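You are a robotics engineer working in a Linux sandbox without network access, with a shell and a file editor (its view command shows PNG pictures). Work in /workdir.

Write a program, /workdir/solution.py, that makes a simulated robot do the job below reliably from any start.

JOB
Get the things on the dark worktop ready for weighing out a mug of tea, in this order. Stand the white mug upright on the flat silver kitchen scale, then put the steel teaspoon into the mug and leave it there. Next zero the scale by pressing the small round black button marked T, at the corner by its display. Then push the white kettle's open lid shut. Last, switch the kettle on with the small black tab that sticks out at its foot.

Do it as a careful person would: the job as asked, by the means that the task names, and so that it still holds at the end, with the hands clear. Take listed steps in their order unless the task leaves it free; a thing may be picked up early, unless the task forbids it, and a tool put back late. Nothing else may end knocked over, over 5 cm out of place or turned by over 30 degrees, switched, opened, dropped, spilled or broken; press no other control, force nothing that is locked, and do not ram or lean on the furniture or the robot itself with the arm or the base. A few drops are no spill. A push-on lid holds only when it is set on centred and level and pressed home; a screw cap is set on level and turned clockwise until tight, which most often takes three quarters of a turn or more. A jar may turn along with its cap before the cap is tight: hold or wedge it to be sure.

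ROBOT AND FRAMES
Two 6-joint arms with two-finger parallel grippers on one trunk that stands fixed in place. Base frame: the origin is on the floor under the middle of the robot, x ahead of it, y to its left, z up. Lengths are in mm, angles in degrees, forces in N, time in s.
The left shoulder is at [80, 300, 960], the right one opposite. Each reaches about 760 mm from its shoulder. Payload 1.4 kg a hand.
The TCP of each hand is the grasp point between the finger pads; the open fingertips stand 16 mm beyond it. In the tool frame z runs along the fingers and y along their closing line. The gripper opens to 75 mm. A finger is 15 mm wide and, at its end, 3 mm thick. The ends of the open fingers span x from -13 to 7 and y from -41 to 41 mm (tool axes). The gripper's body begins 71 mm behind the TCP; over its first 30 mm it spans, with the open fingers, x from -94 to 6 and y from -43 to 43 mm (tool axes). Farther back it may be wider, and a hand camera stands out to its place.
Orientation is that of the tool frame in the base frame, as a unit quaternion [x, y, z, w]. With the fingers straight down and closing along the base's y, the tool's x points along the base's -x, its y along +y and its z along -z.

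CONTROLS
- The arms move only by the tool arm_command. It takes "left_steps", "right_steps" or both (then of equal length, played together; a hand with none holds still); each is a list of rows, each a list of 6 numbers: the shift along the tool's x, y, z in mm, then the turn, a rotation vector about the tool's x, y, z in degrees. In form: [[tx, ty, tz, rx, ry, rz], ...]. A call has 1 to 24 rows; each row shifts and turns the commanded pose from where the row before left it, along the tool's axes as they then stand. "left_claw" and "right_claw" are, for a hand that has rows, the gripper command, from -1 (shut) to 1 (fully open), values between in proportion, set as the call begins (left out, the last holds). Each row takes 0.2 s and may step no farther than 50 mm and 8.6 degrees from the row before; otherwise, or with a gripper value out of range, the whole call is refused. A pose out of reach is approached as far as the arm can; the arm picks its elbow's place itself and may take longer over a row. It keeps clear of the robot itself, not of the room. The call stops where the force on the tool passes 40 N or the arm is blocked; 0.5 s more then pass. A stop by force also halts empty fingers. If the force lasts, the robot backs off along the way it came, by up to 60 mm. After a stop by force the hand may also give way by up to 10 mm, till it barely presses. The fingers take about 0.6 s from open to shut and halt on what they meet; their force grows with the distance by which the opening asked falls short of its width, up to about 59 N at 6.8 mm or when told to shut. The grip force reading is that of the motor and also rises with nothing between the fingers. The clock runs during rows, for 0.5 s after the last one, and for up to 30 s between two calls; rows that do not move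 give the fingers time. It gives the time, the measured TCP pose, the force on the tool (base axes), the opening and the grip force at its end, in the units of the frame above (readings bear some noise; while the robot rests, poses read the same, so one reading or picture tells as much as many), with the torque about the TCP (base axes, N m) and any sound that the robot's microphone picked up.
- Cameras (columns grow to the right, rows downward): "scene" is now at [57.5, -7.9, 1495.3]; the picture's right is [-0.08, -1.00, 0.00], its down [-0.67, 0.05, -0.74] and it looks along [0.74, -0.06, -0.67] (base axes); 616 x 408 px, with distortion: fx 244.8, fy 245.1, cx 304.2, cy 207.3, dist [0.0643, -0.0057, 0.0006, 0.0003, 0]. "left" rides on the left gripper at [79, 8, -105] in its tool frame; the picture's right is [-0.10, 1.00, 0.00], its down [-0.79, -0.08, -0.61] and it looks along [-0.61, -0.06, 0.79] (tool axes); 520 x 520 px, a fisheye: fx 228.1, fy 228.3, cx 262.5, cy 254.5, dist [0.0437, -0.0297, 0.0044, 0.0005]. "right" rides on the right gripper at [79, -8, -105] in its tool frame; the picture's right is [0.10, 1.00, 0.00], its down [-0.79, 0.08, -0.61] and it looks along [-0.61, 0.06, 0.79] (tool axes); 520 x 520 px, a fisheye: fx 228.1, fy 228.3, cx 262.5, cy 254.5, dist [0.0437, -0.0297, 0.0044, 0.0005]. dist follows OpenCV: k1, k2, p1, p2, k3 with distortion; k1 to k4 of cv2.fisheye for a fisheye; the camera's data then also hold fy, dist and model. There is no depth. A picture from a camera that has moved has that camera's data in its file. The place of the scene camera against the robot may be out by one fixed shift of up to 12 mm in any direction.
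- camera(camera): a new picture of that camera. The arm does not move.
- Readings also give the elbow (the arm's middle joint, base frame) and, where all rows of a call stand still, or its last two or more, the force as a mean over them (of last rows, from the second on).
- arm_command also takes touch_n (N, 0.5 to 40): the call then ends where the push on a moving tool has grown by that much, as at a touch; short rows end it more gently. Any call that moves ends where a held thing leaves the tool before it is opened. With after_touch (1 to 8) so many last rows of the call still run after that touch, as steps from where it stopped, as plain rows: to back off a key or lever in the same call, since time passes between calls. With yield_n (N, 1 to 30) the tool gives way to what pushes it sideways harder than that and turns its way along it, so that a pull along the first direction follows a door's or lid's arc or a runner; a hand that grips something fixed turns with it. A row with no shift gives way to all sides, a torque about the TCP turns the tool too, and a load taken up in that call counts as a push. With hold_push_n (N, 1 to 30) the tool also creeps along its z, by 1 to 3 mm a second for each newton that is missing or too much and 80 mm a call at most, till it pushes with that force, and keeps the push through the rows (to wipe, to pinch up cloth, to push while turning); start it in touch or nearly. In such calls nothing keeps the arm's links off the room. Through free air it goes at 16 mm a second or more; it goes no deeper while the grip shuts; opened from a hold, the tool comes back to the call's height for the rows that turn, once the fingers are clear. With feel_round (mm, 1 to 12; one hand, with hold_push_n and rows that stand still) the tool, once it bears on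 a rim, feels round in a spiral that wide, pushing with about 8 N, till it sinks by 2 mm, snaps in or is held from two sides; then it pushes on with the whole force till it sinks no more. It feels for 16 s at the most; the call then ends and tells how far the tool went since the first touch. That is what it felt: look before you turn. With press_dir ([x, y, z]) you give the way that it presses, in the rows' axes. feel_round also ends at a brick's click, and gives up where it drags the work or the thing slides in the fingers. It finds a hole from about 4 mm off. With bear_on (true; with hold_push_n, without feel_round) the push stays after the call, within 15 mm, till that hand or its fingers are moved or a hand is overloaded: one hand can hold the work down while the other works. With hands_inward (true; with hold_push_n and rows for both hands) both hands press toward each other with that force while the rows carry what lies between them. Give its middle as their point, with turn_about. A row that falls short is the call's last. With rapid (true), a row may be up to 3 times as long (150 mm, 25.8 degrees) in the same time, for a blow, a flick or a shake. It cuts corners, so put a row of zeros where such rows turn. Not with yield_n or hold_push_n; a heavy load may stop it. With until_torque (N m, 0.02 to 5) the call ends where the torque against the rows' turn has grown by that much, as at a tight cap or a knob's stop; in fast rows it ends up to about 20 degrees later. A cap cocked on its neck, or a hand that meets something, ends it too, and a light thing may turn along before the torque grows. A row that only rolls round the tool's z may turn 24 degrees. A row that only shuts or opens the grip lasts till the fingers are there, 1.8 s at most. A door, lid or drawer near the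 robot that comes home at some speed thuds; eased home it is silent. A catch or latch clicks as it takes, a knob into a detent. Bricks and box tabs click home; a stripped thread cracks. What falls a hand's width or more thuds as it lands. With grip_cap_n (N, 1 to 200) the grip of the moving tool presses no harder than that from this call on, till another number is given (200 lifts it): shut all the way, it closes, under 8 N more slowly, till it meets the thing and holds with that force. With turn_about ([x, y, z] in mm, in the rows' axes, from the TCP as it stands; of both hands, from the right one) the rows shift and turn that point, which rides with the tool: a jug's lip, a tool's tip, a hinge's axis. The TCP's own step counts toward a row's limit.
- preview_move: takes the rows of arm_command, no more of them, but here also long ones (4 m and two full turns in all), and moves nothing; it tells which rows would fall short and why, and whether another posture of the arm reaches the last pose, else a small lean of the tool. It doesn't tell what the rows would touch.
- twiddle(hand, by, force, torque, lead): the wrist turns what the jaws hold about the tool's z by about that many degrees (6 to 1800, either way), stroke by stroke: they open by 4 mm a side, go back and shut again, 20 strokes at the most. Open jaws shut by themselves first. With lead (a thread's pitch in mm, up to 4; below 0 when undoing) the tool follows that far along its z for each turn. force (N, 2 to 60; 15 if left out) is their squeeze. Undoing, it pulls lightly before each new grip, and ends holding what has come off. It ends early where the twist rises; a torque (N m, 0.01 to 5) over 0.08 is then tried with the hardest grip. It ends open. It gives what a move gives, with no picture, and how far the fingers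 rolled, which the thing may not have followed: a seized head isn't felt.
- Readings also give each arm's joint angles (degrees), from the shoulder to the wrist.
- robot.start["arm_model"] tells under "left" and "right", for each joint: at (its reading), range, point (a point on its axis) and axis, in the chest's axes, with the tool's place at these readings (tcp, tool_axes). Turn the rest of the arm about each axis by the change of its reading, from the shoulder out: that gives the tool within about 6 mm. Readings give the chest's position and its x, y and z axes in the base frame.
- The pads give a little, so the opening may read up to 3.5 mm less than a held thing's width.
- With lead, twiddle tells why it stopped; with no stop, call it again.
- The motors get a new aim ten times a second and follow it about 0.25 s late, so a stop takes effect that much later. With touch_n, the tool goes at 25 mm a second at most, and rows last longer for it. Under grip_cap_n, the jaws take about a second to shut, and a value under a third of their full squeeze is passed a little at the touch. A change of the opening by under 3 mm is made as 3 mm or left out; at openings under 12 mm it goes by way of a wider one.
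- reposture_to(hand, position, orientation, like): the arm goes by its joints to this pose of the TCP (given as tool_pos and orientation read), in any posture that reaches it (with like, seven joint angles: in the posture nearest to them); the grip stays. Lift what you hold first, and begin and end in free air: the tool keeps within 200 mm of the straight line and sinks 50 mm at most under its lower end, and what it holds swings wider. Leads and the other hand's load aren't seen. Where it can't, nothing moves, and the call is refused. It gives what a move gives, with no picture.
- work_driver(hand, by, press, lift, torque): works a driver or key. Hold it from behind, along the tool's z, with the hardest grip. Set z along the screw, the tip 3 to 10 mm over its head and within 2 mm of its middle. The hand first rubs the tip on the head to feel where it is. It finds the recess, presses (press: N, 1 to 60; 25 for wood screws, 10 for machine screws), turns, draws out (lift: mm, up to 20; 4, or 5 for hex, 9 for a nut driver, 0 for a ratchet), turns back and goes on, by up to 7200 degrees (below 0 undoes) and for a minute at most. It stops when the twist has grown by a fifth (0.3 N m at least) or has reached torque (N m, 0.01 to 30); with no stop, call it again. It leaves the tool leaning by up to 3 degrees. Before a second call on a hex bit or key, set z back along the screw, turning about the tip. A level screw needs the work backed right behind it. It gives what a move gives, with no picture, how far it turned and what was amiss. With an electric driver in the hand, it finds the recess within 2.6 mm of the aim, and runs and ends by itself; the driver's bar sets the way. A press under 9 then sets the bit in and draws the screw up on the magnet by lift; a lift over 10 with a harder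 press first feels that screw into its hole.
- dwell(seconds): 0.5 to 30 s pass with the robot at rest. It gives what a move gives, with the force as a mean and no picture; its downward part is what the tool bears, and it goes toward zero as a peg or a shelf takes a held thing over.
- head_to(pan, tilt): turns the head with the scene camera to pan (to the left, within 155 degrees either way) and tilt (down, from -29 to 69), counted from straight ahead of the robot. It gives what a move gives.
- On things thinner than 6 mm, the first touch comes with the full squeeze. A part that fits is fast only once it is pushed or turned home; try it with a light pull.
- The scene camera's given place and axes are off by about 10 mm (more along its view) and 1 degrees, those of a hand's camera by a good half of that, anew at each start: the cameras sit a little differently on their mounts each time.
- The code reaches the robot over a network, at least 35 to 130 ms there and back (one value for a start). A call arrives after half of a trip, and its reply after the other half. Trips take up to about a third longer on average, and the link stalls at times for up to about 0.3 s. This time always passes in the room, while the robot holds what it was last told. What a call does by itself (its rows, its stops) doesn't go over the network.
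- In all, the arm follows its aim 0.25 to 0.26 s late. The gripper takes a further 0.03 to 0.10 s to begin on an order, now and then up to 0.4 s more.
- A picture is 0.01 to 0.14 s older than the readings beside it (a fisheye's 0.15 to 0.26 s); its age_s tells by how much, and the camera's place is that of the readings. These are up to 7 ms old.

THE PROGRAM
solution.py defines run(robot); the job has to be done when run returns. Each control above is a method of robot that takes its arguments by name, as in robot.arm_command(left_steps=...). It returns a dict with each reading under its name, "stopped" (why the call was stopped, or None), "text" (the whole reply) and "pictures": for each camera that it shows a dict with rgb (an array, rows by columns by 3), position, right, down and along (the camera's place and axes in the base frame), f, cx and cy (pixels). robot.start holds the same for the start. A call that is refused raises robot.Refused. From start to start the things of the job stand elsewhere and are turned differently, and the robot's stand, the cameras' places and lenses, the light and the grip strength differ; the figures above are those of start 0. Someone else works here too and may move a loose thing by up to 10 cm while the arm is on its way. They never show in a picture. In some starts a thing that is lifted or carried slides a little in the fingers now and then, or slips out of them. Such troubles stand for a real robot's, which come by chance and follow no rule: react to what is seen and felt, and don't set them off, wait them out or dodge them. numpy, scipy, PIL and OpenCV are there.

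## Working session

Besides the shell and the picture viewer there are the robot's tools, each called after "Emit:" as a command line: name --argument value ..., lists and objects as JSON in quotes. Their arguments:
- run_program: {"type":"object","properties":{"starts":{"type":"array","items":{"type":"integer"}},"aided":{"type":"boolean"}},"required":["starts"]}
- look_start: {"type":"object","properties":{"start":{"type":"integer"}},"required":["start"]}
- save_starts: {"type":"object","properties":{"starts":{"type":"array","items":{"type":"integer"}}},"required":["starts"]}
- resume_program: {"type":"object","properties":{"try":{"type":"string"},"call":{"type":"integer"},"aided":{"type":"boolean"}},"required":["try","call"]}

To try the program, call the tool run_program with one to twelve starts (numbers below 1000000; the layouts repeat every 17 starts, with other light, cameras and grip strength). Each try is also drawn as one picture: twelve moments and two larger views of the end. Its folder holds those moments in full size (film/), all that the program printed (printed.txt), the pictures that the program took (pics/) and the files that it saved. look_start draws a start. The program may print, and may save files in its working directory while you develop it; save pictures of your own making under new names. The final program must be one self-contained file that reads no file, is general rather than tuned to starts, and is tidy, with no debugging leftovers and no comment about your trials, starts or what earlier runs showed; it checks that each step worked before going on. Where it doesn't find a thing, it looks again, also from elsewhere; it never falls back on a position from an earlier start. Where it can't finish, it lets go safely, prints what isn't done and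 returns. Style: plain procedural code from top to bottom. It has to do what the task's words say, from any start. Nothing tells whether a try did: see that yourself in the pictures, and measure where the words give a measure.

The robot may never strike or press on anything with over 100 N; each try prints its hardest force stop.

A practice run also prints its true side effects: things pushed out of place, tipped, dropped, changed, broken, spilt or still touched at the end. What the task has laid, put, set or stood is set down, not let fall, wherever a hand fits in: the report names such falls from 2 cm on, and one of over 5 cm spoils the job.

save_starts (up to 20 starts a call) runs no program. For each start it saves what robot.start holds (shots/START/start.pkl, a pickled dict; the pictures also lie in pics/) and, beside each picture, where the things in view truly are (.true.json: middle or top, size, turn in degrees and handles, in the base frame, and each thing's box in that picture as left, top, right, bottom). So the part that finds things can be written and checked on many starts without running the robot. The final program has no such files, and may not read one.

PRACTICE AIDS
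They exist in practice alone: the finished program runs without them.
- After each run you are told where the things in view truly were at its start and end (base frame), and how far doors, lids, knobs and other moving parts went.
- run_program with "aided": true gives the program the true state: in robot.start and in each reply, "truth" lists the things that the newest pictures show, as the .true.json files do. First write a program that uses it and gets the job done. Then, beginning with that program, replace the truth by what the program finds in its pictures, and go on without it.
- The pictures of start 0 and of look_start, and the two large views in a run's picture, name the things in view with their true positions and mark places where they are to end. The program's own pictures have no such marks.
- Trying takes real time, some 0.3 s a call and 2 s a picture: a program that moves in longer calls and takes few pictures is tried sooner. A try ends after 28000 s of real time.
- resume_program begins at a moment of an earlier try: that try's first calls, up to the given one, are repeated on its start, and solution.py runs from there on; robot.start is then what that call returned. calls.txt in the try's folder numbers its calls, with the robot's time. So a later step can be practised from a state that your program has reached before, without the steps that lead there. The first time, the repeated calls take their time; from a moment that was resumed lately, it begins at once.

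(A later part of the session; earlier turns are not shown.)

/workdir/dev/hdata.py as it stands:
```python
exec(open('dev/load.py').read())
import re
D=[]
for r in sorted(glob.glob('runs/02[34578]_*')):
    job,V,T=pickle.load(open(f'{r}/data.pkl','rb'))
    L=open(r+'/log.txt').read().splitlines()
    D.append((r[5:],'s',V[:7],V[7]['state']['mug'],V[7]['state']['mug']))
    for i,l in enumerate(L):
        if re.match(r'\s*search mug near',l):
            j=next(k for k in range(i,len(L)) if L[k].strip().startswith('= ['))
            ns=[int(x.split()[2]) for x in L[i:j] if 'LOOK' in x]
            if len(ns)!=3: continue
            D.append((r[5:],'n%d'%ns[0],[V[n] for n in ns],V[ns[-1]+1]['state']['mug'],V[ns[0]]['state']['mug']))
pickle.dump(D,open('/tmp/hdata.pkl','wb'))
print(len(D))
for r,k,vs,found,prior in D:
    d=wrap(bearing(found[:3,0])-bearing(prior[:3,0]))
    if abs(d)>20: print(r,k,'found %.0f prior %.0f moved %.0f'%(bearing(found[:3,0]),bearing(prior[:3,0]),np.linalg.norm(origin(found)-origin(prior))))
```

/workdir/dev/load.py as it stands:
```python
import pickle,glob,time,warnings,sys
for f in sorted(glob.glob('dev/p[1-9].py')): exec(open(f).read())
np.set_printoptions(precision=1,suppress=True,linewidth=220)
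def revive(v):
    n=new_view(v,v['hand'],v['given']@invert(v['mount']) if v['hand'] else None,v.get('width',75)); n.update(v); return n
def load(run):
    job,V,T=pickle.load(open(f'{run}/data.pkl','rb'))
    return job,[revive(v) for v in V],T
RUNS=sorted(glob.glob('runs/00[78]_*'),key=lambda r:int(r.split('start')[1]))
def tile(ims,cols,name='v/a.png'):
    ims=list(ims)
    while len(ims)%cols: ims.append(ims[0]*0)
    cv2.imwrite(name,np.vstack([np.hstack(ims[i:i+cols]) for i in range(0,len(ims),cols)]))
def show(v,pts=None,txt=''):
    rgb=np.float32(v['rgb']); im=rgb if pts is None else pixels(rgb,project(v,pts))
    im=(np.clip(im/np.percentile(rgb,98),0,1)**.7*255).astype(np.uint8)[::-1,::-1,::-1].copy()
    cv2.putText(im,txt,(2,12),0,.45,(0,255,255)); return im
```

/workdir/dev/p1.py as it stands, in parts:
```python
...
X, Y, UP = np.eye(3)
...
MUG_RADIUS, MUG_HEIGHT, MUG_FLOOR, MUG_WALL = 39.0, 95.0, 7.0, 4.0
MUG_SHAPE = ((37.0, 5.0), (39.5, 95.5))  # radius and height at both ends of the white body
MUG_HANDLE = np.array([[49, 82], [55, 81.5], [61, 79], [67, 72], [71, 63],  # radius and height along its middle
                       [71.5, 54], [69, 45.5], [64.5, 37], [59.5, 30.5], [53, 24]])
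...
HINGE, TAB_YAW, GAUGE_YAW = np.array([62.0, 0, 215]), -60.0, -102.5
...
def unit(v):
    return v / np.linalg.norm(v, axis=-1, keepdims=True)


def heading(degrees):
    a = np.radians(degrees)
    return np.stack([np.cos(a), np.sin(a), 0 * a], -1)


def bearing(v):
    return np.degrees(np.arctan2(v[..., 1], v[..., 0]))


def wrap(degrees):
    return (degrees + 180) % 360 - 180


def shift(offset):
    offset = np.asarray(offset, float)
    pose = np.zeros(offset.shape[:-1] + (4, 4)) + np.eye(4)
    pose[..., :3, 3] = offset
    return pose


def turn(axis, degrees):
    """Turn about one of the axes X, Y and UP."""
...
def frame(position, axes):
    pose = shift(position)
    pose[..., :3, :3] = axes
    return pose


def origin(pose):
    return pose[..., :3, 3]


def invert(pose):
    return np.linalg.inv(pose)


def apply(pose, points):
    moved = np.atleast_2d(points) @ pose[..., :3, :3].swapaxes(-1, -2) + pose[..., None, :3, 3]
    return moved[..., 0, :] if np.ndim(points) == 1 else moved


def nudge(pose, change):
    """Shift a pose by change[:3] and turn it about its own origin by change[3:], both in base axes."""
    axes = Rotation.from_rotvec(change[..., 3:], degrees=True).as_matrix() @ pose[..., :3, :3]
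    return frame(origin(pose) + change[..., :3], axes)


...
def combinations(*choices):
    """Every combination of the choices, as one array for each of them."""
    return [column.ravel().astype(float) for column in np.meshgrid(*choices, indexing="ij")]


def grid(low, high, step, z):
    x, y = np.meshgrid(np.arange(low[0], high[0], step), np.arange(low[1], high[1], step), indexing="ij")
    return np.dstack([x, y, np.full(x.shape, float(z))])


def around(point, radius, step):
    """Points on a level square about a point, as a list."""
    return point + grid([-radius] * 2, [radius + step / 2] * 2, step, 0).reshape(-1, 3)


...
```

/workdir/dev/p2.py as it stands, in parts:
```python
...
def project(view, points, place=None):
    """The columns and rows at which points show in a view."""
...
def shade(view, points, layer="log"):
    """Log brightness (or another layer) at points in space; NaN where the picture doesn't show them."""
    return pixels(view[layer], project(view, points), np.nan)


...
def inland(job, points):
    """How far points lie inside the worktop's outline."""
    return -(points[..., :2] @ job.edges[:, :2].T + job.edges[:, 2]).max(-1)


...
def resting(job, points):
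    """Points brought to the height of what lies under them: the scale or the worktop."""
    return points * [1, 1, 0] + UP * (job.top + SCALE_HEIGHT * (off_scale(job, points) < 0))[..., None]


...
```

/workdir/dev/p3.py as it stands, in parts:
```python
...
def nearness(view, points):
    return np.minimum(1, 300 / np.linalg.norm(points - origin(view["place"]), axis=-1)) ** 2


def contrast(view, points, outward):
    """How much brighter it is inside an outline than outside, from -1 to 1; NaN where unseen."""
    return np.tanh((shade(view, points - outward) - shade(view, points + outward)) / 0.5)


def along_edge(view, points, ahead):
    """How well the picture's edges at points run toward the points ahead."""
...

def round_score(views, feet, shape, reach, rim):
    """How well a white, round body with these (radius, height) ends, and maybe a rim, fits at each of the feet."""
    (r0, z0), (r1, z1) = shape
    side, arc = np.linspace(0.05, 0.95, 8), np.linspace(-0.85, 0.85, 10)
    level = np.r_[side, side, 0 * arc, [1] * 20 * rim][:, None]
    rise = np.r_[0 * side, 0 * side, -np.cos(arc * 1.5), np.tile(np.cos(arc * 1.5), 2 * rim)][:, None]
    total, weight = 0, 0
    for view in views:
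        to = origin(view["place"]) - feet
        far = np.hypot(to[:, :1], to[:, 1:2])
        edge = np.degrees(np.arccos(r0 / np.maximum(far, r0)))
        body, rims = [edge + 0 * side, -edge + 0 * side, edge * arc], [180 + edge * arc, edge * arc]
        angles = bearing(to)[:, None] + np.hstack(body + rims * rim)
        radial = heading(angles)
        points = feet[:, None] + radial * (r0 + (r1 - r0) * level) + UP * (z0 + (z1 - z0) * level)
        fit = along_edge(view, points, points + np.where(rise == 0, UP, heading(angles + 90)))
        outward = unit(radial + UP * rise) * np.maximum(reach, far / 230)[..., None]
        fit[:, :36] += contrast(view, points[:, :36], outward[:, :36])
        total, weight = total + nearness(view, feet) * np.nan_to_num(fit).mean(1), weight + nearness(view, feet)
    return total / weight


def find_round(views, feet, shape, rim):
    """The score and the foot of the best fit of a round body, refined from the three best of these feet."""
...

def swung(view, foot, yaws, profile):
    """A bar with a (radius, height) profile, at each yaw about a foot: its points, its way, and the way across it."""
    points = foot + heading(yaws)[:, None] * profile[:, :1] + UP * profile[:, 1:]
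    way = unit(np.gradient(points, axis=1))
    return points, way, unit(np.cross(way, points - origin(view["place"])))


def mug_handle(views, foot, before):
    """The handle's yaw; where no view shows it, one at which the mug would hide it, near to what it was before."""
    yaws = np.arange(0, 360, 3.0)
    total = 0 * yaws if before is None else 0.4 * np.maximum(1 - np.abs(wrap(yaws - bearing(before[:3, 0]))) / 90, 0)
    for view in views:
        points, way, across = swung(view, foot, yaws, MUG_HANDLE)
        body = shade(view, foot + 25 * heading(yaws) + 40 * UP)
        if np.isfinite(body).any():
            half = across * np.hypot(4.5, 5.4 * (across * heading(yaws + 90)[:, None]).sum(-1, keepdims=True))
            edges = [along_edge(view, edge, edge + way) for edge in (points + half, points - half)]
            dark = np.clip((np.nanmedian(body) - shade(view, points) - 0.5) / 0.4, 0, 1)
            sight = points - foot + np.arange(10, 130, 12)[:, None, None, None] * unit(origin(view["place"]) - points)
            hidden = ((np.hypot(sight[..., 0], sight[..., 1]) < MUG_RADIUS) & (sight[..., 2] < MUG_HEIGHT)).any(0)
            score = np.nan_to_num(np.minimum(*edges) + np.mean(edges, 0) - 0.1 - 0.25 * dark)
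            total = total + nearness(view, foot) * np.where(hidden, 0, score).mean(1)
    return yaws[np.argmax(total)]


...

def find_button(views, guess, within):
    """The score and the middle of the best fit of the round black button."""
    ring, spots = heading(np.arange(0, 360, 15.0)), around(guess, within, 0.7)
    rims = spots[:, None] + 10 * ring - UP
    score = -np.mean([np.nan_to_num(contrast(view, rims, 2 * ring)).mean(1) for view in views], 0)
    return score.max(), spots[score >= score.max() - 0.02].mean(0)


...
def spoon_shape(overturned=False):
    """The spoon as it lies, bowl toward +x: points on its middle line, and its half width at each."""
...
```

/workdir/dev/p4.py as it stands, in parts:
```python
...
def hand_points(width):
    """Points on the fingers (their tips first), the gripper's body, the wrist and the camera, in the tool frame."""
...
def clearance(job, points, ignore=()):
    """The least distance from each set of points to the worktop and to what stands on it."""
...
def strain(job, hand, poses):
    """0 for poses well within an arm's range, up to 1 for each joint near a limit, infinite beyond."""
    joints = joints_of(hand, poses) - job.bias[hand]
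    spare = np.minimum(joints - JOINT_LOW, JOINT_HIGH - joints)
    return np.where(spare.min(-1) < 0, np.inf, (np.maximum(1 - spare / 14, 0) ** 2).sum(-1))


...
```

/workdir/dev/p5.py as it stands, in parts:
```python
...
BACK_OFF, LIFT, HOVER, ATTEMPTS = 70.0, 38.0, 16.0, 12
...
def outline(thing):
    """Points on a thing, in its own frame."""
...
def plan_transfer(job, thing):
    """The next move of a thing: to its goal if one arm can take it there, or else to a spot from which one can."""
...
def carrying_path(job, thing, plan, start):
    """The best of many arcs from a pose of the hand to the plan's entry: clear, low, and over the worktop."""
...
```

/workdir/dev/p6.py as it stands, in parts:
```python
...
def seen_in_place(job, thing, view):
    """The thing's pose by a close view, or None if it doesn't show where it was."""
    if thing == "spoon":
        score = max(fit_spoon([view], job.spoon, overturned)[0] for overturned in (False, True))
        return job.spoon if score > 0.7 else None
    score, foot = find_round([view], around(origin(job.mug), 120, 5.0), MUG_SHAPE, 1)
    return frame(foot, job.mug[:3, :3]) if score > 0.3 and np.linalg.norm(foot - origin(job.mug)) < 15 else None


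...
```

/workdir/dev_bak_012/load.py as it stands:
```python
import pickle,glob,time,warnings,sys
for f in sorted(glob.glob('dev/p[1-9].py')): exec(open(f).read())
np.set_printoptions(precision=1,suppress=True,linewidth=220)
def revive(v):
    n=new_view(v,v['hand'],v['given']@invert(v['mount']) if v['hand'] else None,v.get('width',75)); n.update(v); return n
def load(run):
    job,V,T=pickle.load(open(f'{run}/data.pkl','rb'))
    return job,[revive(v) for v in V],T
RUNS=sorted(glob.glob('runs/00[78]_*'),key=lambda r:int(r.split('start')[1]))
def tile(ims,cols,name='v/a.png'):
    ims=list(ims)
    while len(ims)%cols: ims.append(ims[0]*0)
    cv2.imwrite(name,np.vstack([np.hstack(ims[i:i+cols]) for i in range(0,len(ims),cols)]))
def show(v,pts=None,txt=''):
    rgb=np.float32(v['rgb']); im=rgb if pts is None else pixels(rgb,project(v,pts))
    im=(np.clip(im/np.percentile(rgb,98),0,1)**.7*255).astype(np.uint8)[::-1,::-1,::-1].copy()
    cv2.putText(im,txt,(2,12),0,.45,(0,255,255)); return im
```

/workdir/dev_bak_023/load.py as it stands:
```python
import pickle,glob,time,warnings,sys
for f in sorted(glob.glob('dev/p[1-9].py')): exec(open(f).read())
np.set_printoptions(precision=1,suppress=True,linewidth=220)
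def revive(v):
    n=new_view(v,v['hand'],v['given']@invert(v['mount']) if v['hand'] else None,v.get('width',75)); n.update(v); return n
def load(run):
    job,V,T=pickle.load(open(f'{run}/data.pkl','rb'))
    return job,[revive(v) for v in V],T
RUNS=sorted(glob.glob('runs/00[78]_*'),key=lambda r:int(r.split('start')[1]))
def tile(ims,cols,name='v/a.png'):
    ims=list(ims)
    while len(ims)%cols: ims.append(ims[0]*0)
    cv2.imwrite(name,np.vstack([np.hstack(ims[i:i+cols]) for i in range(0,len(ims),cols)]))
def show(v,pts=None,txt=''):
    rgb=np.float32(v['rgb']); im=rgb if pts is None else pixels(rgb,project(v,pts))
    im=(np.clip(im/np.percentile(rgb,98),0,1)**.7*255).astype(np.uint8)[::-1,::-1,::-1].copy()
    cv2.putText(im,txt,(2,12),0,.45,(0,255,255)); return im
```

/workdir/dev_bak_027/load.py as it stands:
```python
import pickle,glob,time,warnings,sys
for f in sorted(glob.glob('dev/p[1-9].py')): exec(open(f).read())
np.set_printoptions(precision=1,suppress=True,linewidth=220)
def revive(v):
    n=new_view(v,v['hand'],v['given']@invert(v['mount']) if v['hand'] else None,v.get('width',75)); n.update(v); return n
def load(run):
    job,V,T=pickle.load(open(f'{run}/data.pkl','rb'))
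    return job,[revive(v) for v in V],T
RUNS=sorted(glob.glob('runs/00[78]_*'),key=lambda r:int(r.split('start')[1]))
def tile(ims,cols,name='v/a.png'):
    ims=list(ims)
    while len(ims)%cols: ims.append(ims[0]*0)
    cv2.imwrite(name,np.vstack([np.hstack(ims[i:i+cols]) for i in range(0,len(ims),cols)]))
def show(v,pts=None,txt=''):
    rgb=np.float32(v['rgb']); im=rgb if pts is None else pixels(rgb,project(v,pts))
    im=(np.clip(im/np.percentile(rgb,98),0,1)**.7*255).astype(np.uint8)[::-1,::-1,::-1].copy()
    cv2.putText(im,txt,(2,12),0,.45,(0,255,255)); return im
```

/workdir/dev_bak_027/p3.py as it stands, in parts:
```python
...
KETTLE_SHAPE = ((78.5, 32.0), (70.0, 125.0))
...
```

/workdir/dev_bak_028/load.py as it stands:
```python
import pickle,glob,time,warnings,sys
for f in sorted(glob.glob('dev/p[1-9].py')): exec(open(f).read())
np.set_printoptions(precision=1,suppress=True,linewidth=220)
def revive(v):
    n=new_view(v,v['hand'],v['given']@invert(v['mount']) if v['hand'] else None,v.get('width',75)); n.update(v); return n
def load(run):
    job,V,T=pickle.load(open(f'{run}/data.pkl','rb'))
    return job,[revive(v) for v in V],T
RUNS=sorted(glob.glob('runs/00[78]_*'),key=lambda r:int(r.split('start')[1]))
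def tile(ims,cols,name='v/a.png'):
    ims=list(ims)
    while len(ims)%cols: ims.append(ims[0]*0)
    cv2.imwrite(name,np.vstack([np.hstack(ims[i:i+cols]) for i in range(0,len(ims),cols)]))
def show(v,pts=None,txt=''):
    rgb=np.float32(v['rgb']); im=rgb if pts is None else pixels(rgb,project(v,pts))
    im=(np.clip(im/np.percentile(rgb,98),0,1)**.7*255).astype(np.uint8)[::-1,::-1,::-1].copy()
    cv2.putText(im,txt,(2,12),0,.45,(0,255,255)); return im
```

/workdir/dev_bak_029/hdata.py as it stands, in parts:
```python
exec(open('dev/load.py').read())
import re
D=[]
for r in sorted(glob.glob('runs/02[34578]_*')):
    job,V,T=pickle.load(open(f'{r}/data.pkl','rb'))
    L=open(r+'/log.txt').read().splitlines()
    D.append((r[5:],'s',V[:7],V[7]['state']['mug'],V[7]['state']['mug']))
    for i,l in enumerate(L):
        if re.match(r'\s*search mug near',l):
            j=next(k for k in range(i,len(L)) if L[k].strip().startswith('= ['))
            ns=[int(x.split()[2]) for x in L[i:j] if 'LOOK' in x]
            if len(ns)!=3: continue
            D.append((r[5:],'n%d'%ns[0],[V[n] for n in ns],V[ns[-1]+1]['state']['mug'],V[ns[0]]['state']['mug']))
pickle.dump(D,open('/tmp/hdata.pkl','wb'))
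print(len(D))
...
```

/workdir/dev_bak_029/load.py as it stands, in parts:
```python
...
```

```bash
cd /workdir && cat > dev/t6.py <<'EOF'
exec(open('dev/load.py').read())
seen={}
for r in sorted(glob.glob('runs/02[789]_*')): seen[int(r.split('start')[1])%17]=r
H=[]
for lay,r in sorted(seen.items()):
    job,V,T=pickle.load(open(r+'/data.pkl','rb')); job.lid_shut=job.spoon_in=False; job.rakes=0
    v=[v for v in V if v['tag'].startswith('stand_mug') and v['state']['mug'] is not None][0]
    for k,x in v['state'].items(): setattr(job,k,x)
    for i in range(3):
        p=plan_transfer(job,'mug')
        path=carrying_path(job,'mug',p,shift(LIFT*UP)@job.mug@p.grip)
        m=path@invert(p.held); c=origin(m)
        pts=apply(path,np.vstack([hand_points(10),apply(invert(p.held),outline('mug'))]))
        sp=apply(job.spoon,spoon_shape()[0]); d=cdist(c[:,:2],sp[:,:2]).min(1)
        h=c[:,2]-job.top; H.append(h.max())
        print(lay,p.hand[0],p.kind[:3],'%.1f'%p.cost,c[0,:2].round(),c[-1,:2].round(),'len %.0f'%np.linalg.norm(np.diff(c,axis=0),axis=1).sum(),'hmax %.0f hmean %.0f'%(h.max(),h.mean()),'inland %.0f (%.0f %.0f)'%(inland(job,c).min(),inland(job,c[0]),inland(job,c[-1])),
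          'free(no top) %.0f'%clearance(job,pts,('mug','top')).min(),'over spoon %d'%(d<42).sum(),'strain %.1f'%strain(job,p.hand,path).max(),flush=True)
        job.mug=p.goal
        if p.kind=='final': break
print(np.mean(H))
EOF
python3 dev/t6.py
```

```text
0 r hop 4.1 [ 648. -354.] [565.  25.] len 401 hmax 68 hmean 57 inland 23 (23 81) free(no top) 21 over spoon 7 strain 0.1
0 l fin 0.7 [565.  25.] [649. 202.] len 208 hmax 56 hmean 47 inland 81 (81 169) free(no top) 78 over spoon 0 strain 0.3
1 r hop 3.4 [ 512. -402.] [540. -75.] len 351 hmax 50 hmean 46 inland 38 (38 84) free(no top) 22 over spoon 9 strain 0.0
1 l fin 0.6 [540. -75.] [623. 108.] len 202 hmax 56 hmean 47 inland 84 (84 173) free(no top) 34 over spoon 0 strain 0.0
2 r hop 4.1 [ 514. -383.] [ 515. -100.] len 312 hmax 50 hmean 46 inland 70 (70 82) free(no top) 23 over spoon 16 strain 0.0
2 l fin 0.6 [ 515. -100.] [599.  49.] len 172 hmax 56 hmean 47 inland 82 (82 170) free(no top) 33 over spoon 0 strain 0.0
3 r hop 3.8 [ 565. -295.] [565.  -0.] len 323 hmax 68 hmean 57 inland 91 (91 93) free(no top) 21 over spoon 7 strain 0.0
3 l fin 0.6 [565.   0.] [635. 194.] len 207 hmax 56 hmean 47 inland 93 (93 163) free(no top) 41 over spoon 0 strain 0.0
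4 r hop 3.7 [ 540. -189.] [565. -50.] len 185 hmax 50 hmean 46 inland 66 (66 90) free(no top) 22 over spoon 5 strain 0.0
4 l fin 0.7 [565. -50.] [646. 184.] len 248 hmax 56 hmean 47 inland 90 (90 166) free(no top) 25 over spoon 0 strain 0.1
5 r hop 4.1 [ 522. -231.] [ 540. -100.] len 193 hmax 68 hmean 57 inland 52 (52 75) free(no top) 21 over spoon 0 strain 0.1
5 l fin 1.0 [ 540. -100.] [638. 186.] len 303 hmax 56 hmean 47 inland 75 (75 170) free(no top) 24 over spoon 7 strain 0.5
6 r hop 3.8 [ 548. -169.] [565. -75.] len 117 hmax 51 hmean 46 inland 74 (74 91) free(no top) 26 over spoon 0 strain 0.0
6 l fin 1.1 [565. -75.] [643. 184.] len 271 hmax 56 hmean 47 inland 91 (91 167) free(no top) 25 over spoon 7 strain 0.9
7 r hop 4.0 [ 572. -191.] [ 540. -100.] len 119 hmax 38 hmean 38 inland 67 (100 67) free(no top) 26 over spoon 0 strain 0.0
7 l fin 0.8 [ 540. -100.] [650. 182.] len 304 hmax 56 hmean 47 inland 67 (67 170) free(no top) 27 over spoon 11 strain 0.3
8 r fin 2.1 [ 488. -461.] [577.  27.] len 496 hmax 56 hmean 47 inland 56 (56 164) free(no top) 29 over spoon 5 strain 0.3
9 r fin 2.6 [ 550. -472.] [587.  27.] len 506 hmax 78 hmean 66 inland 55 (55 162) free(no top) 22 over spoon 0 strain 0.9
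10 r fin 1.3 [ 524. -359.] [578.  28.] len 392 hmax 56 hmean 47 inland 98 (98 164) free(no top) 22 over spoon 6 strain 0.4
11 r hop 3.9 [ 502. -476.] [ 515. -125.] len 358 hmax 51 hmean 46 inland 35 (35 85) free(no top) 30 over spoon 13 strain 0.0
11 l fin 0.7 [ 515. -125.] [591.  52.] len 193 hmax 56 hmean 47 inland 85 (85 167) free(no top) 30 over spoon 0 strain 0.3
12 r hop 4.4 [ 558. -241.] [ 540. -100.] len 198 hmax 50 hmean 46 inland 66 (84 66) free(no top) 24 over spoon 0 strain 0.0
12 l fin 0.9 [ 540. -100.] [646. 187.] len 307 hmax 56 hmean 47 inland 66 (66 171) free(no top) 25 over spoon 3 strain 0.4
13 r fin 2.2 [ 550. -329.] [566.  53.] len 383 hmax 56 hmean 47 inland 118 (118 152) free(no top) 17 over spoon 0 strain 0.6
14 r hop 3.7 [ 540. -297.] [565. -50.] len 256 hmax 51 hmean 46 inland 73 (73 118) free(no top) 20 over spoon 0 strain 0.0
14 l fin 0.7 [565. -50.] [628. 191.] len 250 hmax 56 hmean 47 inland 118 (118 171) free(no top) 28 over spoon 0 strain 0.1
15 r fin 2.1 [ 484. -398.] [582.  24.] len 435 hmax 56 hmean 47 inland 53 (53 155) free(no top) 22 over spoon 11 strain 0.6
16 r fin 2.0 [ 510. -532.] [584.  22.] len 561 hmax 56 hmean 47 inland 34 (34 159) free(no top) 25 over spoon 4 strain 0.8
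56.04166666666664
```

```bash
cd /workdir && sed -n 20,62p runs/029_start3013/log.txt | cut -c1-220
```

```text
    #26 LOOK 6 right drift[0.0 0.0 0.0 0.0 0.0 0.0]
    #27 t44 r  tip[301.8 -478.8 131.3] F3 lag[-0 -2 1 0 -0 0] w75.0 g0    miss[0 2 -1]
  spoon_matches 
  = 1.23[648 -49 910 yaw 88] 0.86[571 401 910 yaw -100] (19.7s)
= top 909.6 kettle [767 -110 910 yaw -91] scale [646 202 928 yaw 180] mug [540 -189 910 yaw -6] spoon [648 -49 910 yaw 88] (33.6s)
stand_mug_on_scale 
  plan_transfer mug[540 -189 910 yaw -6]
  = right final=hop cost 3.7 goal [565 -50 910 yaw -60] J[3 22 84 43 48 -52] -> J[33 31 75 20 -15 11] (1.5s)
  #28 t78 r  tip[487.5 -221.9 114.4] F-2 lag[2 3 -0 0 -0 1] w75.0 g0    miss[-2 -3 0]
  #30 LOOK 7 right drift[0.4 -2.7 1.3 0.3 0.2 -0.1]
  seen_in_place 
  = [540 -191 910 yaw -6] (0.1s)
  grasp 
    #31 t82 r W46 tip[488.0 -224.4 115.9] F-1 lag[2 3 -0 0 -0 0] w46.1 g0   
    #32 t84 r  tip[488.3 -220.8 114.9] F-1 lag[3 3 -1 1 -0 1] w46.1 g0    miss[-1 0 0]
    #33 t86 r  tip[513.1 -164.7 78.5] F2 lag[0 1 -5 -0 1 -0] w46.1 g0    miss[3 2 4]
    #34 t88 r  tip[512.0 -165.5 74.6] F1 lag[-1 0 -5 -0 1 -0] w46.1 g0    miss[1 1 -0]
    #35 t90 r W0 tip[513.1 -165.5 73.1] F3 lag[-2 0 -3 -0 1 -0] w9.0 g58   
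    #36 t92 r  tip[513.5 -166.2 73.7] F-3 lag[-3 1 -4 -0 1 -0] w9.0 g58    EXERT 3.0
    #37 t95 r  tip[506.2 -166.0 106.4] F-5 lag[1 -0 3 -0 -1 -0] w9.0 g58    miss[-4 1 -6]
    #38 t97 r  tip[509.8 -166.9 109.4] F-3 lag[1 0 5 0 -1 0] w8.8 g58    miss[0 -0 -2]
  = True (0.1s)
  deliver 
    #39 t102 r  tip[594.7 -67.7 155.3] F0 lag[0 -0 0 -0 -0 -0] w0.0 g41 stopped in row 13 (right hand): the held thing left the tool; the commanded pose is now the measured one   miss[29 -61 42]
    #41 LOOK 8 right drift[0.5 -2.3 -3.1 -0.5 0.3 0.0]
  = None (1.3s)
  #42 t105 r  tip[594.7 -67.6 150.6] F1 lag[0 0 0 0 0 0] w0.0 g41    EXERT 0.0
  #43 t107 r W13 tip[594.9 -67.9 150.6] F0 lag[-0 0 0 0 0 0] w14.0 g0   
  #44 t109 r W46 tip[594.7 -67.6 150.6] F1 lag[0 0 0 0 0 0] w46.1 g0   
  #45 t112 r  tip[553.2 -104.7 194.0] F3 lag[-3 -4 3 0 0 0] w46.1 g0    miss[3 4 -3]
  #46 t114 r W75 tip[552.6 -105.3 193.5] F1 lag[-2 -3 3 -0 -0 0] w75.0 g0   
  search mug near 619 -102 910
    #47 t116 r  tip[608.5 -104.4 175.9] F-7 lag[2 1 -3 0 0 -0] w75.0 g0    miss[-2 -1 3]
    #49 LOOK 9 right drift[-0.3 -2.2 -1.9 -0.6 0.1 0.0]
    #50 t121 r  tip[600.5 -129.6 171.8] F-4 lag[1 -1 -2 0 0 0] w75.0 g0    miss[-1 1 2]
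    #52 LOOK 10 right drift[0.7 -0.5 -1.7 0.1 0.5 0.2]
    #53 t126 r  tip[542.1 -120.2 151.4] F2 lag[27 50 -15 -3 -21 -43] w75.0 g0   
    #54 t129 r  tip[569.1 -75.6 137.5] F-2 lag[4 -2 0 -0 -0 0] w75.0 g0    miss[-4 2 -0]
    #56 LOOK 11 right drift[-0.9 1.3 -2.6 -1.3 -0.1 0.3]
  = [636 -13 910 yaw 9] (1.3s)
  plan_transfer mug[636 -13 910 yaw 9]
  = left final=final cost 4.4 goal [646 184 928 yaw -0] J[-31 45 57 15 -5 2] -> J[-6 32 74 18 -34 20] (1.3s)
  #57 t137 r  tip[303.4 -482.7 131.9] F3 lag[-2 2 1 1 0 0] w75.0 g0    miss[2 -2 -1]
```

```bash
cd /workdir && sed -i 's/runs\/02\[34578\]_\*/runs\/02[345789]_*/' dev/hdata.py && cat > dev/t7.py <<'EOF'
exec(open('dev/load.py').read())
D=pickle.load(open('/tmp/hdata.pkl','rb'))
S={'s':[],'n':[]}
for r,k,vs,found,prior in D:
    views=[revive(v) for v in vs]
    sc,foot=find_round(views,around(origin(found),12,6.0),MUG_SHAPE,1)
    S[k[0]].append(sc)
    if sc<0.45: print(r,k,'%.2f'%sc,origin(found))
for k in S: print(k,len(S[k]),np.percentile(S[k],[0,5,25,50,75,100]).round(2).tolist())
for run,ns in (('029_start122',(14,15,16)),('029_start3013',(9,10,11))):
    job,V,T=load('runs/'+run); vs=[V[n] for n in ns]
    t=time.time(); print(run,find_round(vs,resting(job,grid((480,-200),(780,200),6.0,0).reshape(-1,3)),MUG_SHAPE,1),time.time()-t)
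EOF
python3 dev/t7.py
```

```text
023_start75 n20 0.32 [671.1 188.2 920.1]
023_start77 n19 0.44 [601.1  46.6 925.6]
025_start92 n15 0.35 [659.1 177.  919.1]
027_start112 n14 0.39 [575.2  36.  926.8]
027_start114 n15 0.42 [645.  182.9 925.9]
027_start119 n15 0.37 [661.3 204.9 927.7]
028_start121 n15 0.43 [597.4  41.9 925. ]
028_start126 n15 0.32 [653.1 183.3 923.8]
028_start140 n15 0.44 [658.5 178.9 928.7]
028_start143 n15 0.31 [659.3 179.4 920.3]
028_start160 n15 0.38 [651.6 179.7 920.7]
s 46 [0.47, 0.51, 0.7, 0.88, 1.04, 1.13]
n 100 [0.31, 0.38, 0.57, 0.85, 1.08, 1.27]
029_start122 (np.float64(0.2100469305732524), array([629.5,  60.5, 906.7])) 0.32634663581848145
029_start3013 (np.float64(0.3348220380550354), array([635.5, -13. , 909.6])) 0.29163575172424316
```

```bash
cd /workdir && cat > dev/t2.py <<'EOF'
exec(open('dev/load.py').read())
D=pickle.load(open('/tmp/hdata.pkl','rb'))
ims=[]
for r,k,vs,found,prior in D:
    if (r,k) not in (('028_start143','n15'),('028_start126','n15'),('023_start75','n20')): continue
    views=[revive(v) for v in vs]
    sc,foot=find_round(views,around(origin(found),12,6.0),MUG_SHAPE,1)
    for v in views:
        im=show(v)[::-1,::-1].copy()
        for rr,z in MUG_SHAPE:
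            for p in project(v,foot+rr*heading(np.arange(0,360,15.))+z*UP): cv2.circle(im,tuple(np.int32(p)),1,(0,0,255),-1)
        cv2.putText(im,'%s %.2f'%(r,round_score([v],foot[None],MUG_SHAPE,3.,1)[0]),(5,20),0,.6,(0,255,255))
        ims.append(im)
tile(ims,3)
EOF
python3 dev/t2.py
```

```text
(no output)
```

View /workdir/v/a.png

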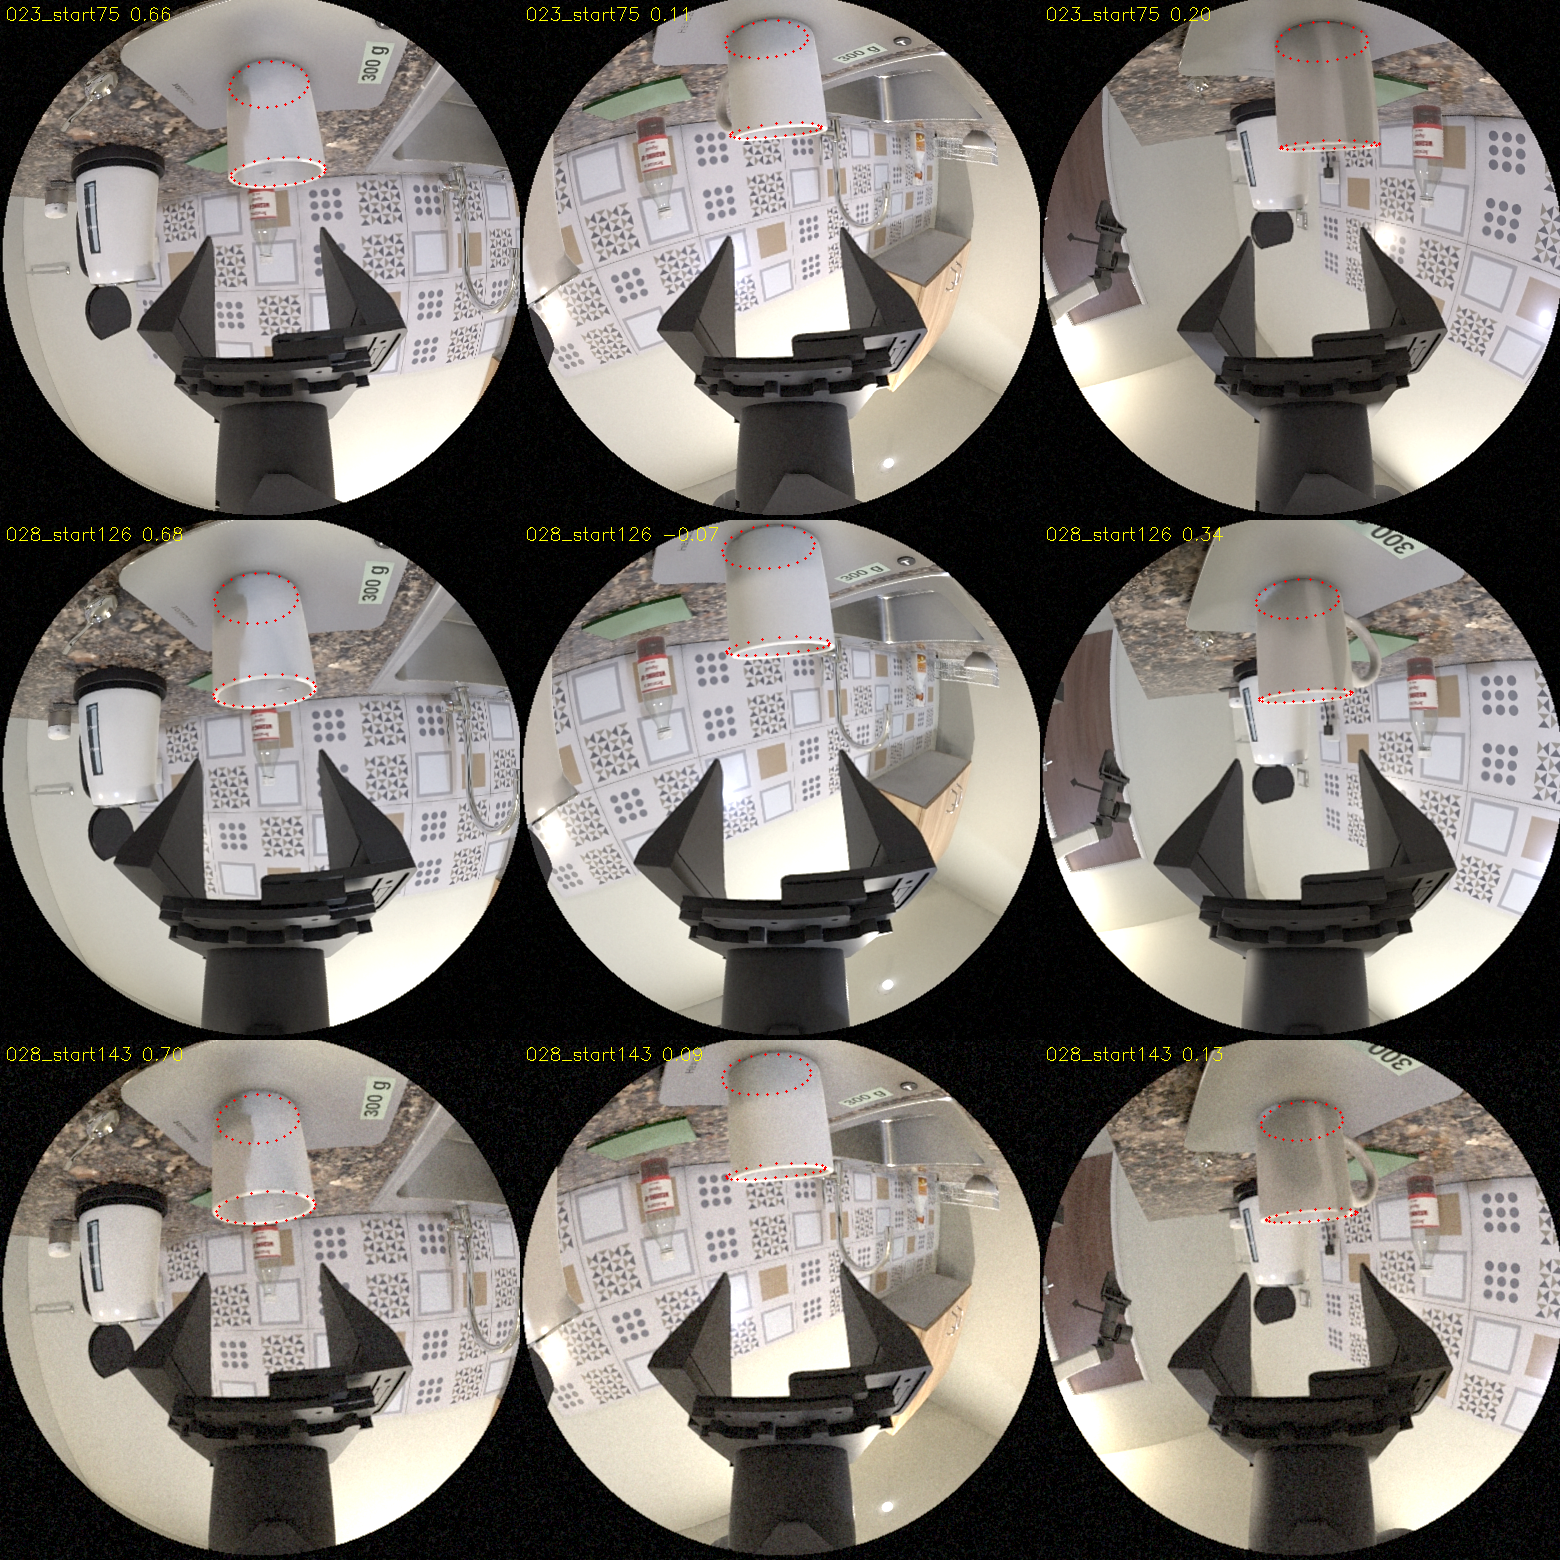

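```bash
cd /workdir && cp -r dev dev_bak_030pre && python3 - <<'EOF'
import re
s=open('dev/p3.py').read()
a=s.index('def round_score('); b=s.index('def swung(')
s=s[:a]+'''def round_score(views, poses, shape, reach, rim):
    """How well a white, round body with these (radius, height) ends, and maybe a rim, fits at each pose."""
    (r0, z0), (r1, z1) = shape
    side, arc = np.linspace(0.05, 0.95, 8), np.linspace(-0.85, 0.85, 10)
    level = np.r_[side, side, 0 * arc, [1] * 20 * rim][:, None]
    rise = np.r_[0 * side, 0 * side, -np.cos(arc * 1.5), np.tile(np.cos(arc * 1.5), 2 * rim)][:, None]
    total, weight, axes = 0, 0, poses[:, :3, :3].swapaxes(1, 2)
    for view in views:
        to, near = apply(invert(poses), origin(view["place"])), nearness(view, origin(poses))
        far = np.hypot(to[:, :1], to[:, 1:2])
        edge = np.degrees(np.arccos(r0 / np.maximum(far, r0)))
        body, rims = [edge + 0 * side, -edge + 0 * side, edge * arc], [180 + edge * arc, edge * arc]
        angles = bearing(to)[:, None] + np.hstack(body + rims * rim)
        radial = heading(angles)
        points = apply(poses, radial * (r0 + (r1 - r0) * level) + UP * (z0 + (z1 - z0) * level))
        fit = along_edge(view, points, points + np.where(rise == 0, UP, heading(angles + 90)) @ axes)
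        outward = unit(radial + UP * rise) @ axes * np.maximum(reach, far / 230)[..., None]
        fit[:, :36] += contrast(view, points[:, :36], outward[:, :36])
        total, weight = total + near * np.nan_to_num(fit).mean(1), weight + near
    return total / weight


def find_round(views, poses, shape, rim):
    """The score and the pose of the best fit of a round body, refined from the three best of these poses."""
    found = []
    score = round_score(views, poses, shape, 5.0, rim)
    for _ in range(3):
        pose = poses[score.argmax()]
        score[np.linalg.norm(origin(poses) - origin(pose), axis=1) < 30] = -1
        for step, reach in ((2.0, 3.0), (0.5, 1.5)):
            near = shift(around(0 * UP, 4 * step, step)) @ pose
            pose = near[round_score(views, near, shape, reach, rim).argmax()]
        found.append((round_score(views, pose[None], shape, 3.0, rim)[0], pose))
    return max(found, key=lambda entry: entry[0])


def fit_tipped_mug(views, feet):
    """The score and the pose of the best fit of a mug that leans on something or lies on its side."""
    rough, found, middle = [], [], shift(MUG_HEIGHT / 2 * UP)
    for tilt, yaw in zip(*combinations((12, 24, 90), np.arange(0, 360, 30))):
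        poses = shift(feet + MUG_RADIUS * np.sin(np.radians(tilt)) * UP) @ turn(UP, yaw) @ turn(Y, tilt)
        score = round_score(views, poses, MUG_SHAPE, 6.0, 1)
        rough.append((score.max(), poses[score.argmax()]))
    changes = np.column_stack(combinations(*[(-1, 0, 1)] * 5, 0))
    for _, pose in sorted(rough, key=lambda entry: -entry[0])[:6]:
        for step in (4, 4, 3, 2, 2, 1, 1):
            poses = pose @ middle @ nudge(np.eye(4), step * changes) @ invert(middle)
            score = round_score(views, poses, MUG_SHAPE, 2.0 + step, 1)
            pose = poses[score.argmax()]
        found.append((score.max(), pose))
    return max(found, key=lambda entry: entry[0])


'''+s[b:]
open('dev/p3.py','w').write(s)
EOF
cat > dev/t7.py <<'EOF'
exec(open('dev/load.py').read())
def tilt(p): return np.degrees(np.arccos(p[2,2]))
ims=[]
for run,ns in (('029_start122',(14,15,16)),('029_start3013',(9,10,11))):
    job,V,T=load('runs/'+run); vs=[V[n] for n in ns]
    feet=resting(job,grid((480,-200),(780,200),9.0,0).reshape(-1,3))
    feet = feet[(inland(job, feet) > -40) & (np.linalg.norm((feet - origin(job.kettle))[:, :2], axis=1) > 115)]
    t=time.time(); sc,pose=fit_tipped_mug(vs,feet); print(run,sc,origin(pose),job.top,tilt(pose),bearing(pose[:3,2]),time.time()-t)
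    for v in vs:
        im=show(v)[::-1,::-1].copy()
        for rr,z in MUG_SHAPE:
            for p in project(v,apply(pose,rr*heading(np.arange(0,360,15.))+z*UP)): cv2.circle(im,tuple(np.int32(p)),1,(0,0,255) if z>50 else (255,0,0),-1)
        im=im[::-1,::-1].copy()
        cv2.putText(im,'%s %.2f'%(run,round_score([v],pose[None],MUG_SHAPE,3.,1)[0]),(5,20),0,.6,(0,255,255))
        ims.append(im)
tile(ims,3)
EOF
python3 dev/t7.py
```

```text
029_start122 0.8650961619684973 [624.4  85.2 920. ] 906.7094272445509 22.45268664329201 -98.73268374370848 4.840503215789795
029_start3013 0.9310260634210171 [688.5   4.9 968.4] 909.6173685042172 103.93301856331627 -158.19287755992048 4.584556579589844
```

View /workdir/v/a.png

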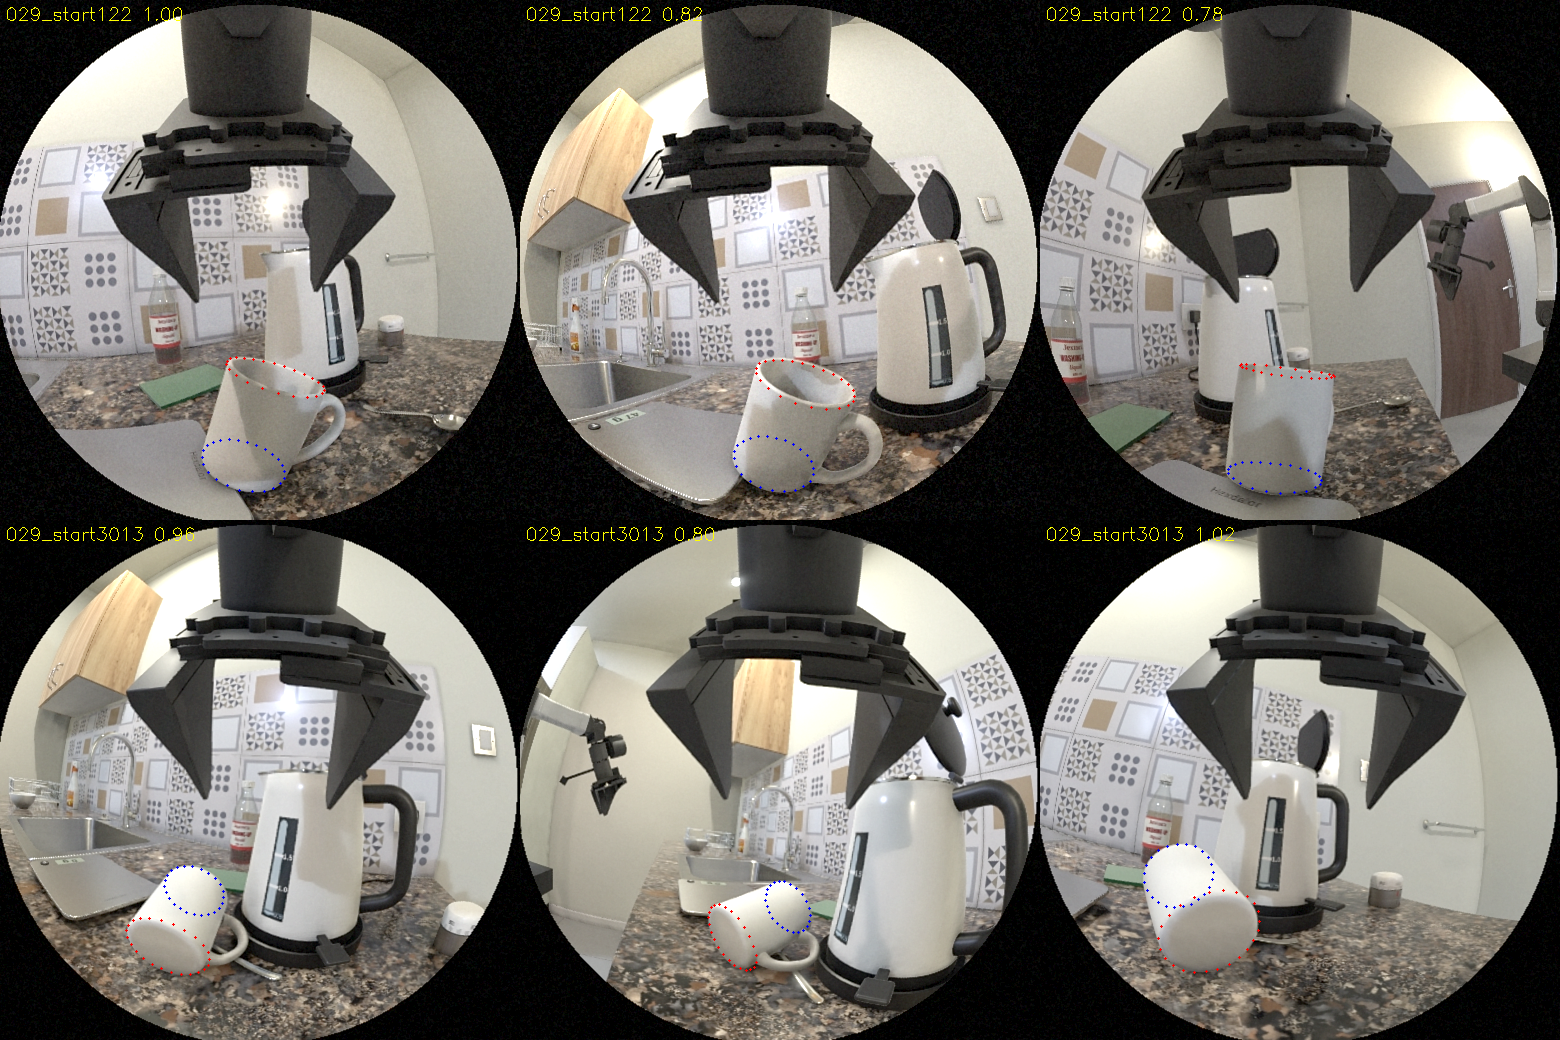

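```bash
cd /workdir && python3 - <<'EOF'
s=open('dev/p3.py').read()
a=s.index('def swung('); b=s.index('def find_button(')
s=s[:a]+'''def seen_from(pose, views):
    """The views, with their places given in the frame of a thing."""
    return [dict(view, place=invert(pose) @ view["place"]) for view in views]


def swung(view, yaws, profile):
    """A bar with a (radius, height) profile, at each yaw about a thing: its points, its way, and the way across it."""
    points = heading(yaws)[:, None] * profile[:, :1] + UP * profile[:, 1:]
    way = unit(np.gradient(points, axis=1))
    return points, way, unit(np.cross(way, points - origin(view["place"])))


def fit_mug_handle(views, pose, before):
    """The score and the pose of the mug, turned about its axis till its handle fits.

    A handle that no view shows is taken to be where the mug would hide it, near to where it was before.
    """
    yaws = total = np.arange(0, 360, 3.0)
    turned = 180 if before is None else np.abs(wrap(yaws - bearing((invert(pose) @ before)[:3, 0])))
    total = 0.4 * np.maximum(1 - turned / 90, 0 * yaws)
    for view in seen_from(pose, views):
        points, way, across = swung(view, yaws, MUG_HANDLE)
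        body = shade(view, 25 * heading(yaws) + 40 * UP)
        if np.isfinite(body).any():
            half = across * np.hypot(4.5, 5.4 * (across * heading(yaws + 90)[:, None]).sum(-1, keepdims=True))
            edges = [along_edge(view, edge, edge + way) for edge in (points + half, points - half)]
            dark = np.clip((np.nanmedian(body) - shade(view, points) - 0.5) / 0.4, 0, 1)
            sight = points + np.arange(10, 130, 12)[:, None, None, None] * unit(origin(view["place"]) - points)
            hidden = ((np.hypot(sight[..., 0], sight[..., 1]) < MUG_RADIUS) & (sight[..., 2] < MUG_HEIGHT)).any(0)
            score = np.nan_to_num(np.minimum(*edges) + np.mean(edges, 0) - 0.1 - 0.25 * dark)
            total = total + nearness(view, 0 * UP) * np.where(hidden, 0, score).mean(1)
    return total.max(), pose @ turn(UP, yaws[total.argmax()])


def find_mug(job, views, low, high):
    """The mug's pose. If it doesn't plainly stand it may have tipped; then its handle shows which end is which."""
    feet = resting(job, grid(low, high, 6.0, 0).reshape(-1, 3))
    feet = feet[(inland(job, feet) > -40) & (np.linalg.norm((feet - origin(job.kettle))[:, :2], axis=1) > 115)]
    score, pose = find_round(views, shift(feet), MUG_SHAPE, 1)
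    if score < 0.6:
        better, tipped = fit_tipped_mug(views, feet[::2])
        if better > max(score + 0.15, 0.5) and tipped[2, 2] < 0.995:
            ends = [tipped, tipped @ shift(MUG_HEIGHT * UP) @ turn(X, 180)][:1 + (tipped[2, 2] < 0.5)]
            return max((fit_mug_handle(views, end, None) for end in ends), key=lambda fit: fit[0])[1]
    return fit_mug_handle(views, pose, job.mug)[1] if score > 0.26 else None


def find_kettle(job, views, low, high):
    """The kettle's pose; its handle shows roughly, and its water gauge finely, how it is turned."""
    score, pose = find_round(views, shift(grid(low, high, 7.0, job.top).reshape(-1, 3)), KETTLE_SHAPE, 0)
    yaws, total = np.arange(0, 360, 0.5), 0
    upright = [[127, z] for z in range(175, 80, -15)]
    handle = np.array([[85, 196], [100, 196], [115, 190], *upright, [115, 62], [100, 58]])
    gauge = np.linspace([76, 60], [68, 150], 8)
    for view in seen_from(pose, views):
        points, _, across = swung(view, yaws, handle)
        darker = (shade(view, points + 18 * across) + shade(view, points - 18 * across)) / 2 - shade(view, points)
        fit = np.nan_to_num(np.tanh(darker / 0.7)).mean(1)
        facing = heading(yaws + GAUGE_YAW) @ unit(origin(view["place"])) > 0.4
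        for side in (1, -1):
            points = swung(view, yaws + GAUGE_YAW + 9.5 * side, gauge)[0]
            inward = -2.5 * side * heading(yaws + GAUGE_YAW + 90)[:, None]
            fit += facing * np.nan_to_num(contrast(view, points, inward)).mean(1)
        total = total + nearness(view, 0 * UP) * fit
    return pose @ turn(UP, yaws[total.argmax()]) if score > 0.45 else None


'''+s[b:]
s=s.replace("    yaws = total = np.arange(0, 360, 3.0)\n","    yaws = np.arange(0, 360, 3.0)\n")
open('dev/p3.py','w').write(s)
s=open('dev/p6.py').read()
s=s.replace('''    score, foot = find_round([view], around(origin(job.mug), 120, 5.0), MUG_SHAPE, 1)
    return frame(foot, job.mug[:3, :3]) if score > 0.3 and np.linalg.norm(foot - origin(job.mug)) < 15 else None
''','''    score, pose = find_round([view], shift(around(0 * UP, 120, 5.0)) @ job.mug, MUG_SHAPE, 1)
    return pose if score > 0.3 and np.linalg.norm(origin(pose) - origin(job.mug)) < 15 else None
''')
open('dev/p6.py','w').write(s)
EOF
cat > dev/t7.py <<'EOF'
exec(open('dev/load.py').read())
def tilt(p): return np.degrees(np.arccos(p[2,2]))
ims=[]
_h=fit_mug_handle
def fit_mug_handle(*a):
    r=_h(*a); print('  handle %.2f'%r[0],'tilt %.0f'%tilt(r[1])); return r
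for run,ns in (('029_start122',(14,15,16)),('029_start3013',(9,10,11))):
    job,V,T=load('runs/'+run); vs=[V[n] for n in ns]
    for k,x in vs[0]['state'].items(): setattr(job,k,x)
    t=time.time(); pose=find_mug(job,vs,origin(job.mug)[:2]-150,origin(job.mug)[:2]+150); print(run,origin(pose),job.top,tilt(pose),bearing(pose[:3,2]),time.time()-t)
    for v in vs:
        im=show(v)[::-1,::-1].copy()
        for rr,z in MUG_SHAPE:
            for p in project(v,apply(pose,rr*heading(np.arange(0,360,15.))+z*UP)): cv2.circle(im,tuple(np.int32(p)),1,(0,0,255) if z>50 else (255,0,0),-1)
        for p in project(v,apply(pose,MUG_HANDLE[:,:1]*X+MUG_HANDLE[:,1:]*UP)): cv2.circle(im,tuple(np.int32(p)),1,(0,255,0),-1)
        im=im[::-1,::-1].copy()
        cv2.putText(im,'%s %.2f'%(run,round_score([v],pose[None],MUG_SHAPE,3.,1)[0]),(5,20),0,.6,(0,255,255))
        ims.append(im[200:500,60:460])
tile(ims,3)
EOF
python3 dev/t7.py
```

```text
  handle 1.25 tilt 22
029_start122 [623.6  85.1 920.1] 906.7094272445509 22.19947542412494 -97.85605299510098 4.936537742614746
  handle 0.12 tilt 104
  handle 0.51 tilt 76
029_start3013 [603.4 -29.8 945.3] 909.6173685042172 76.02646612376245 21.88726038295762 4.032224416732788
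```

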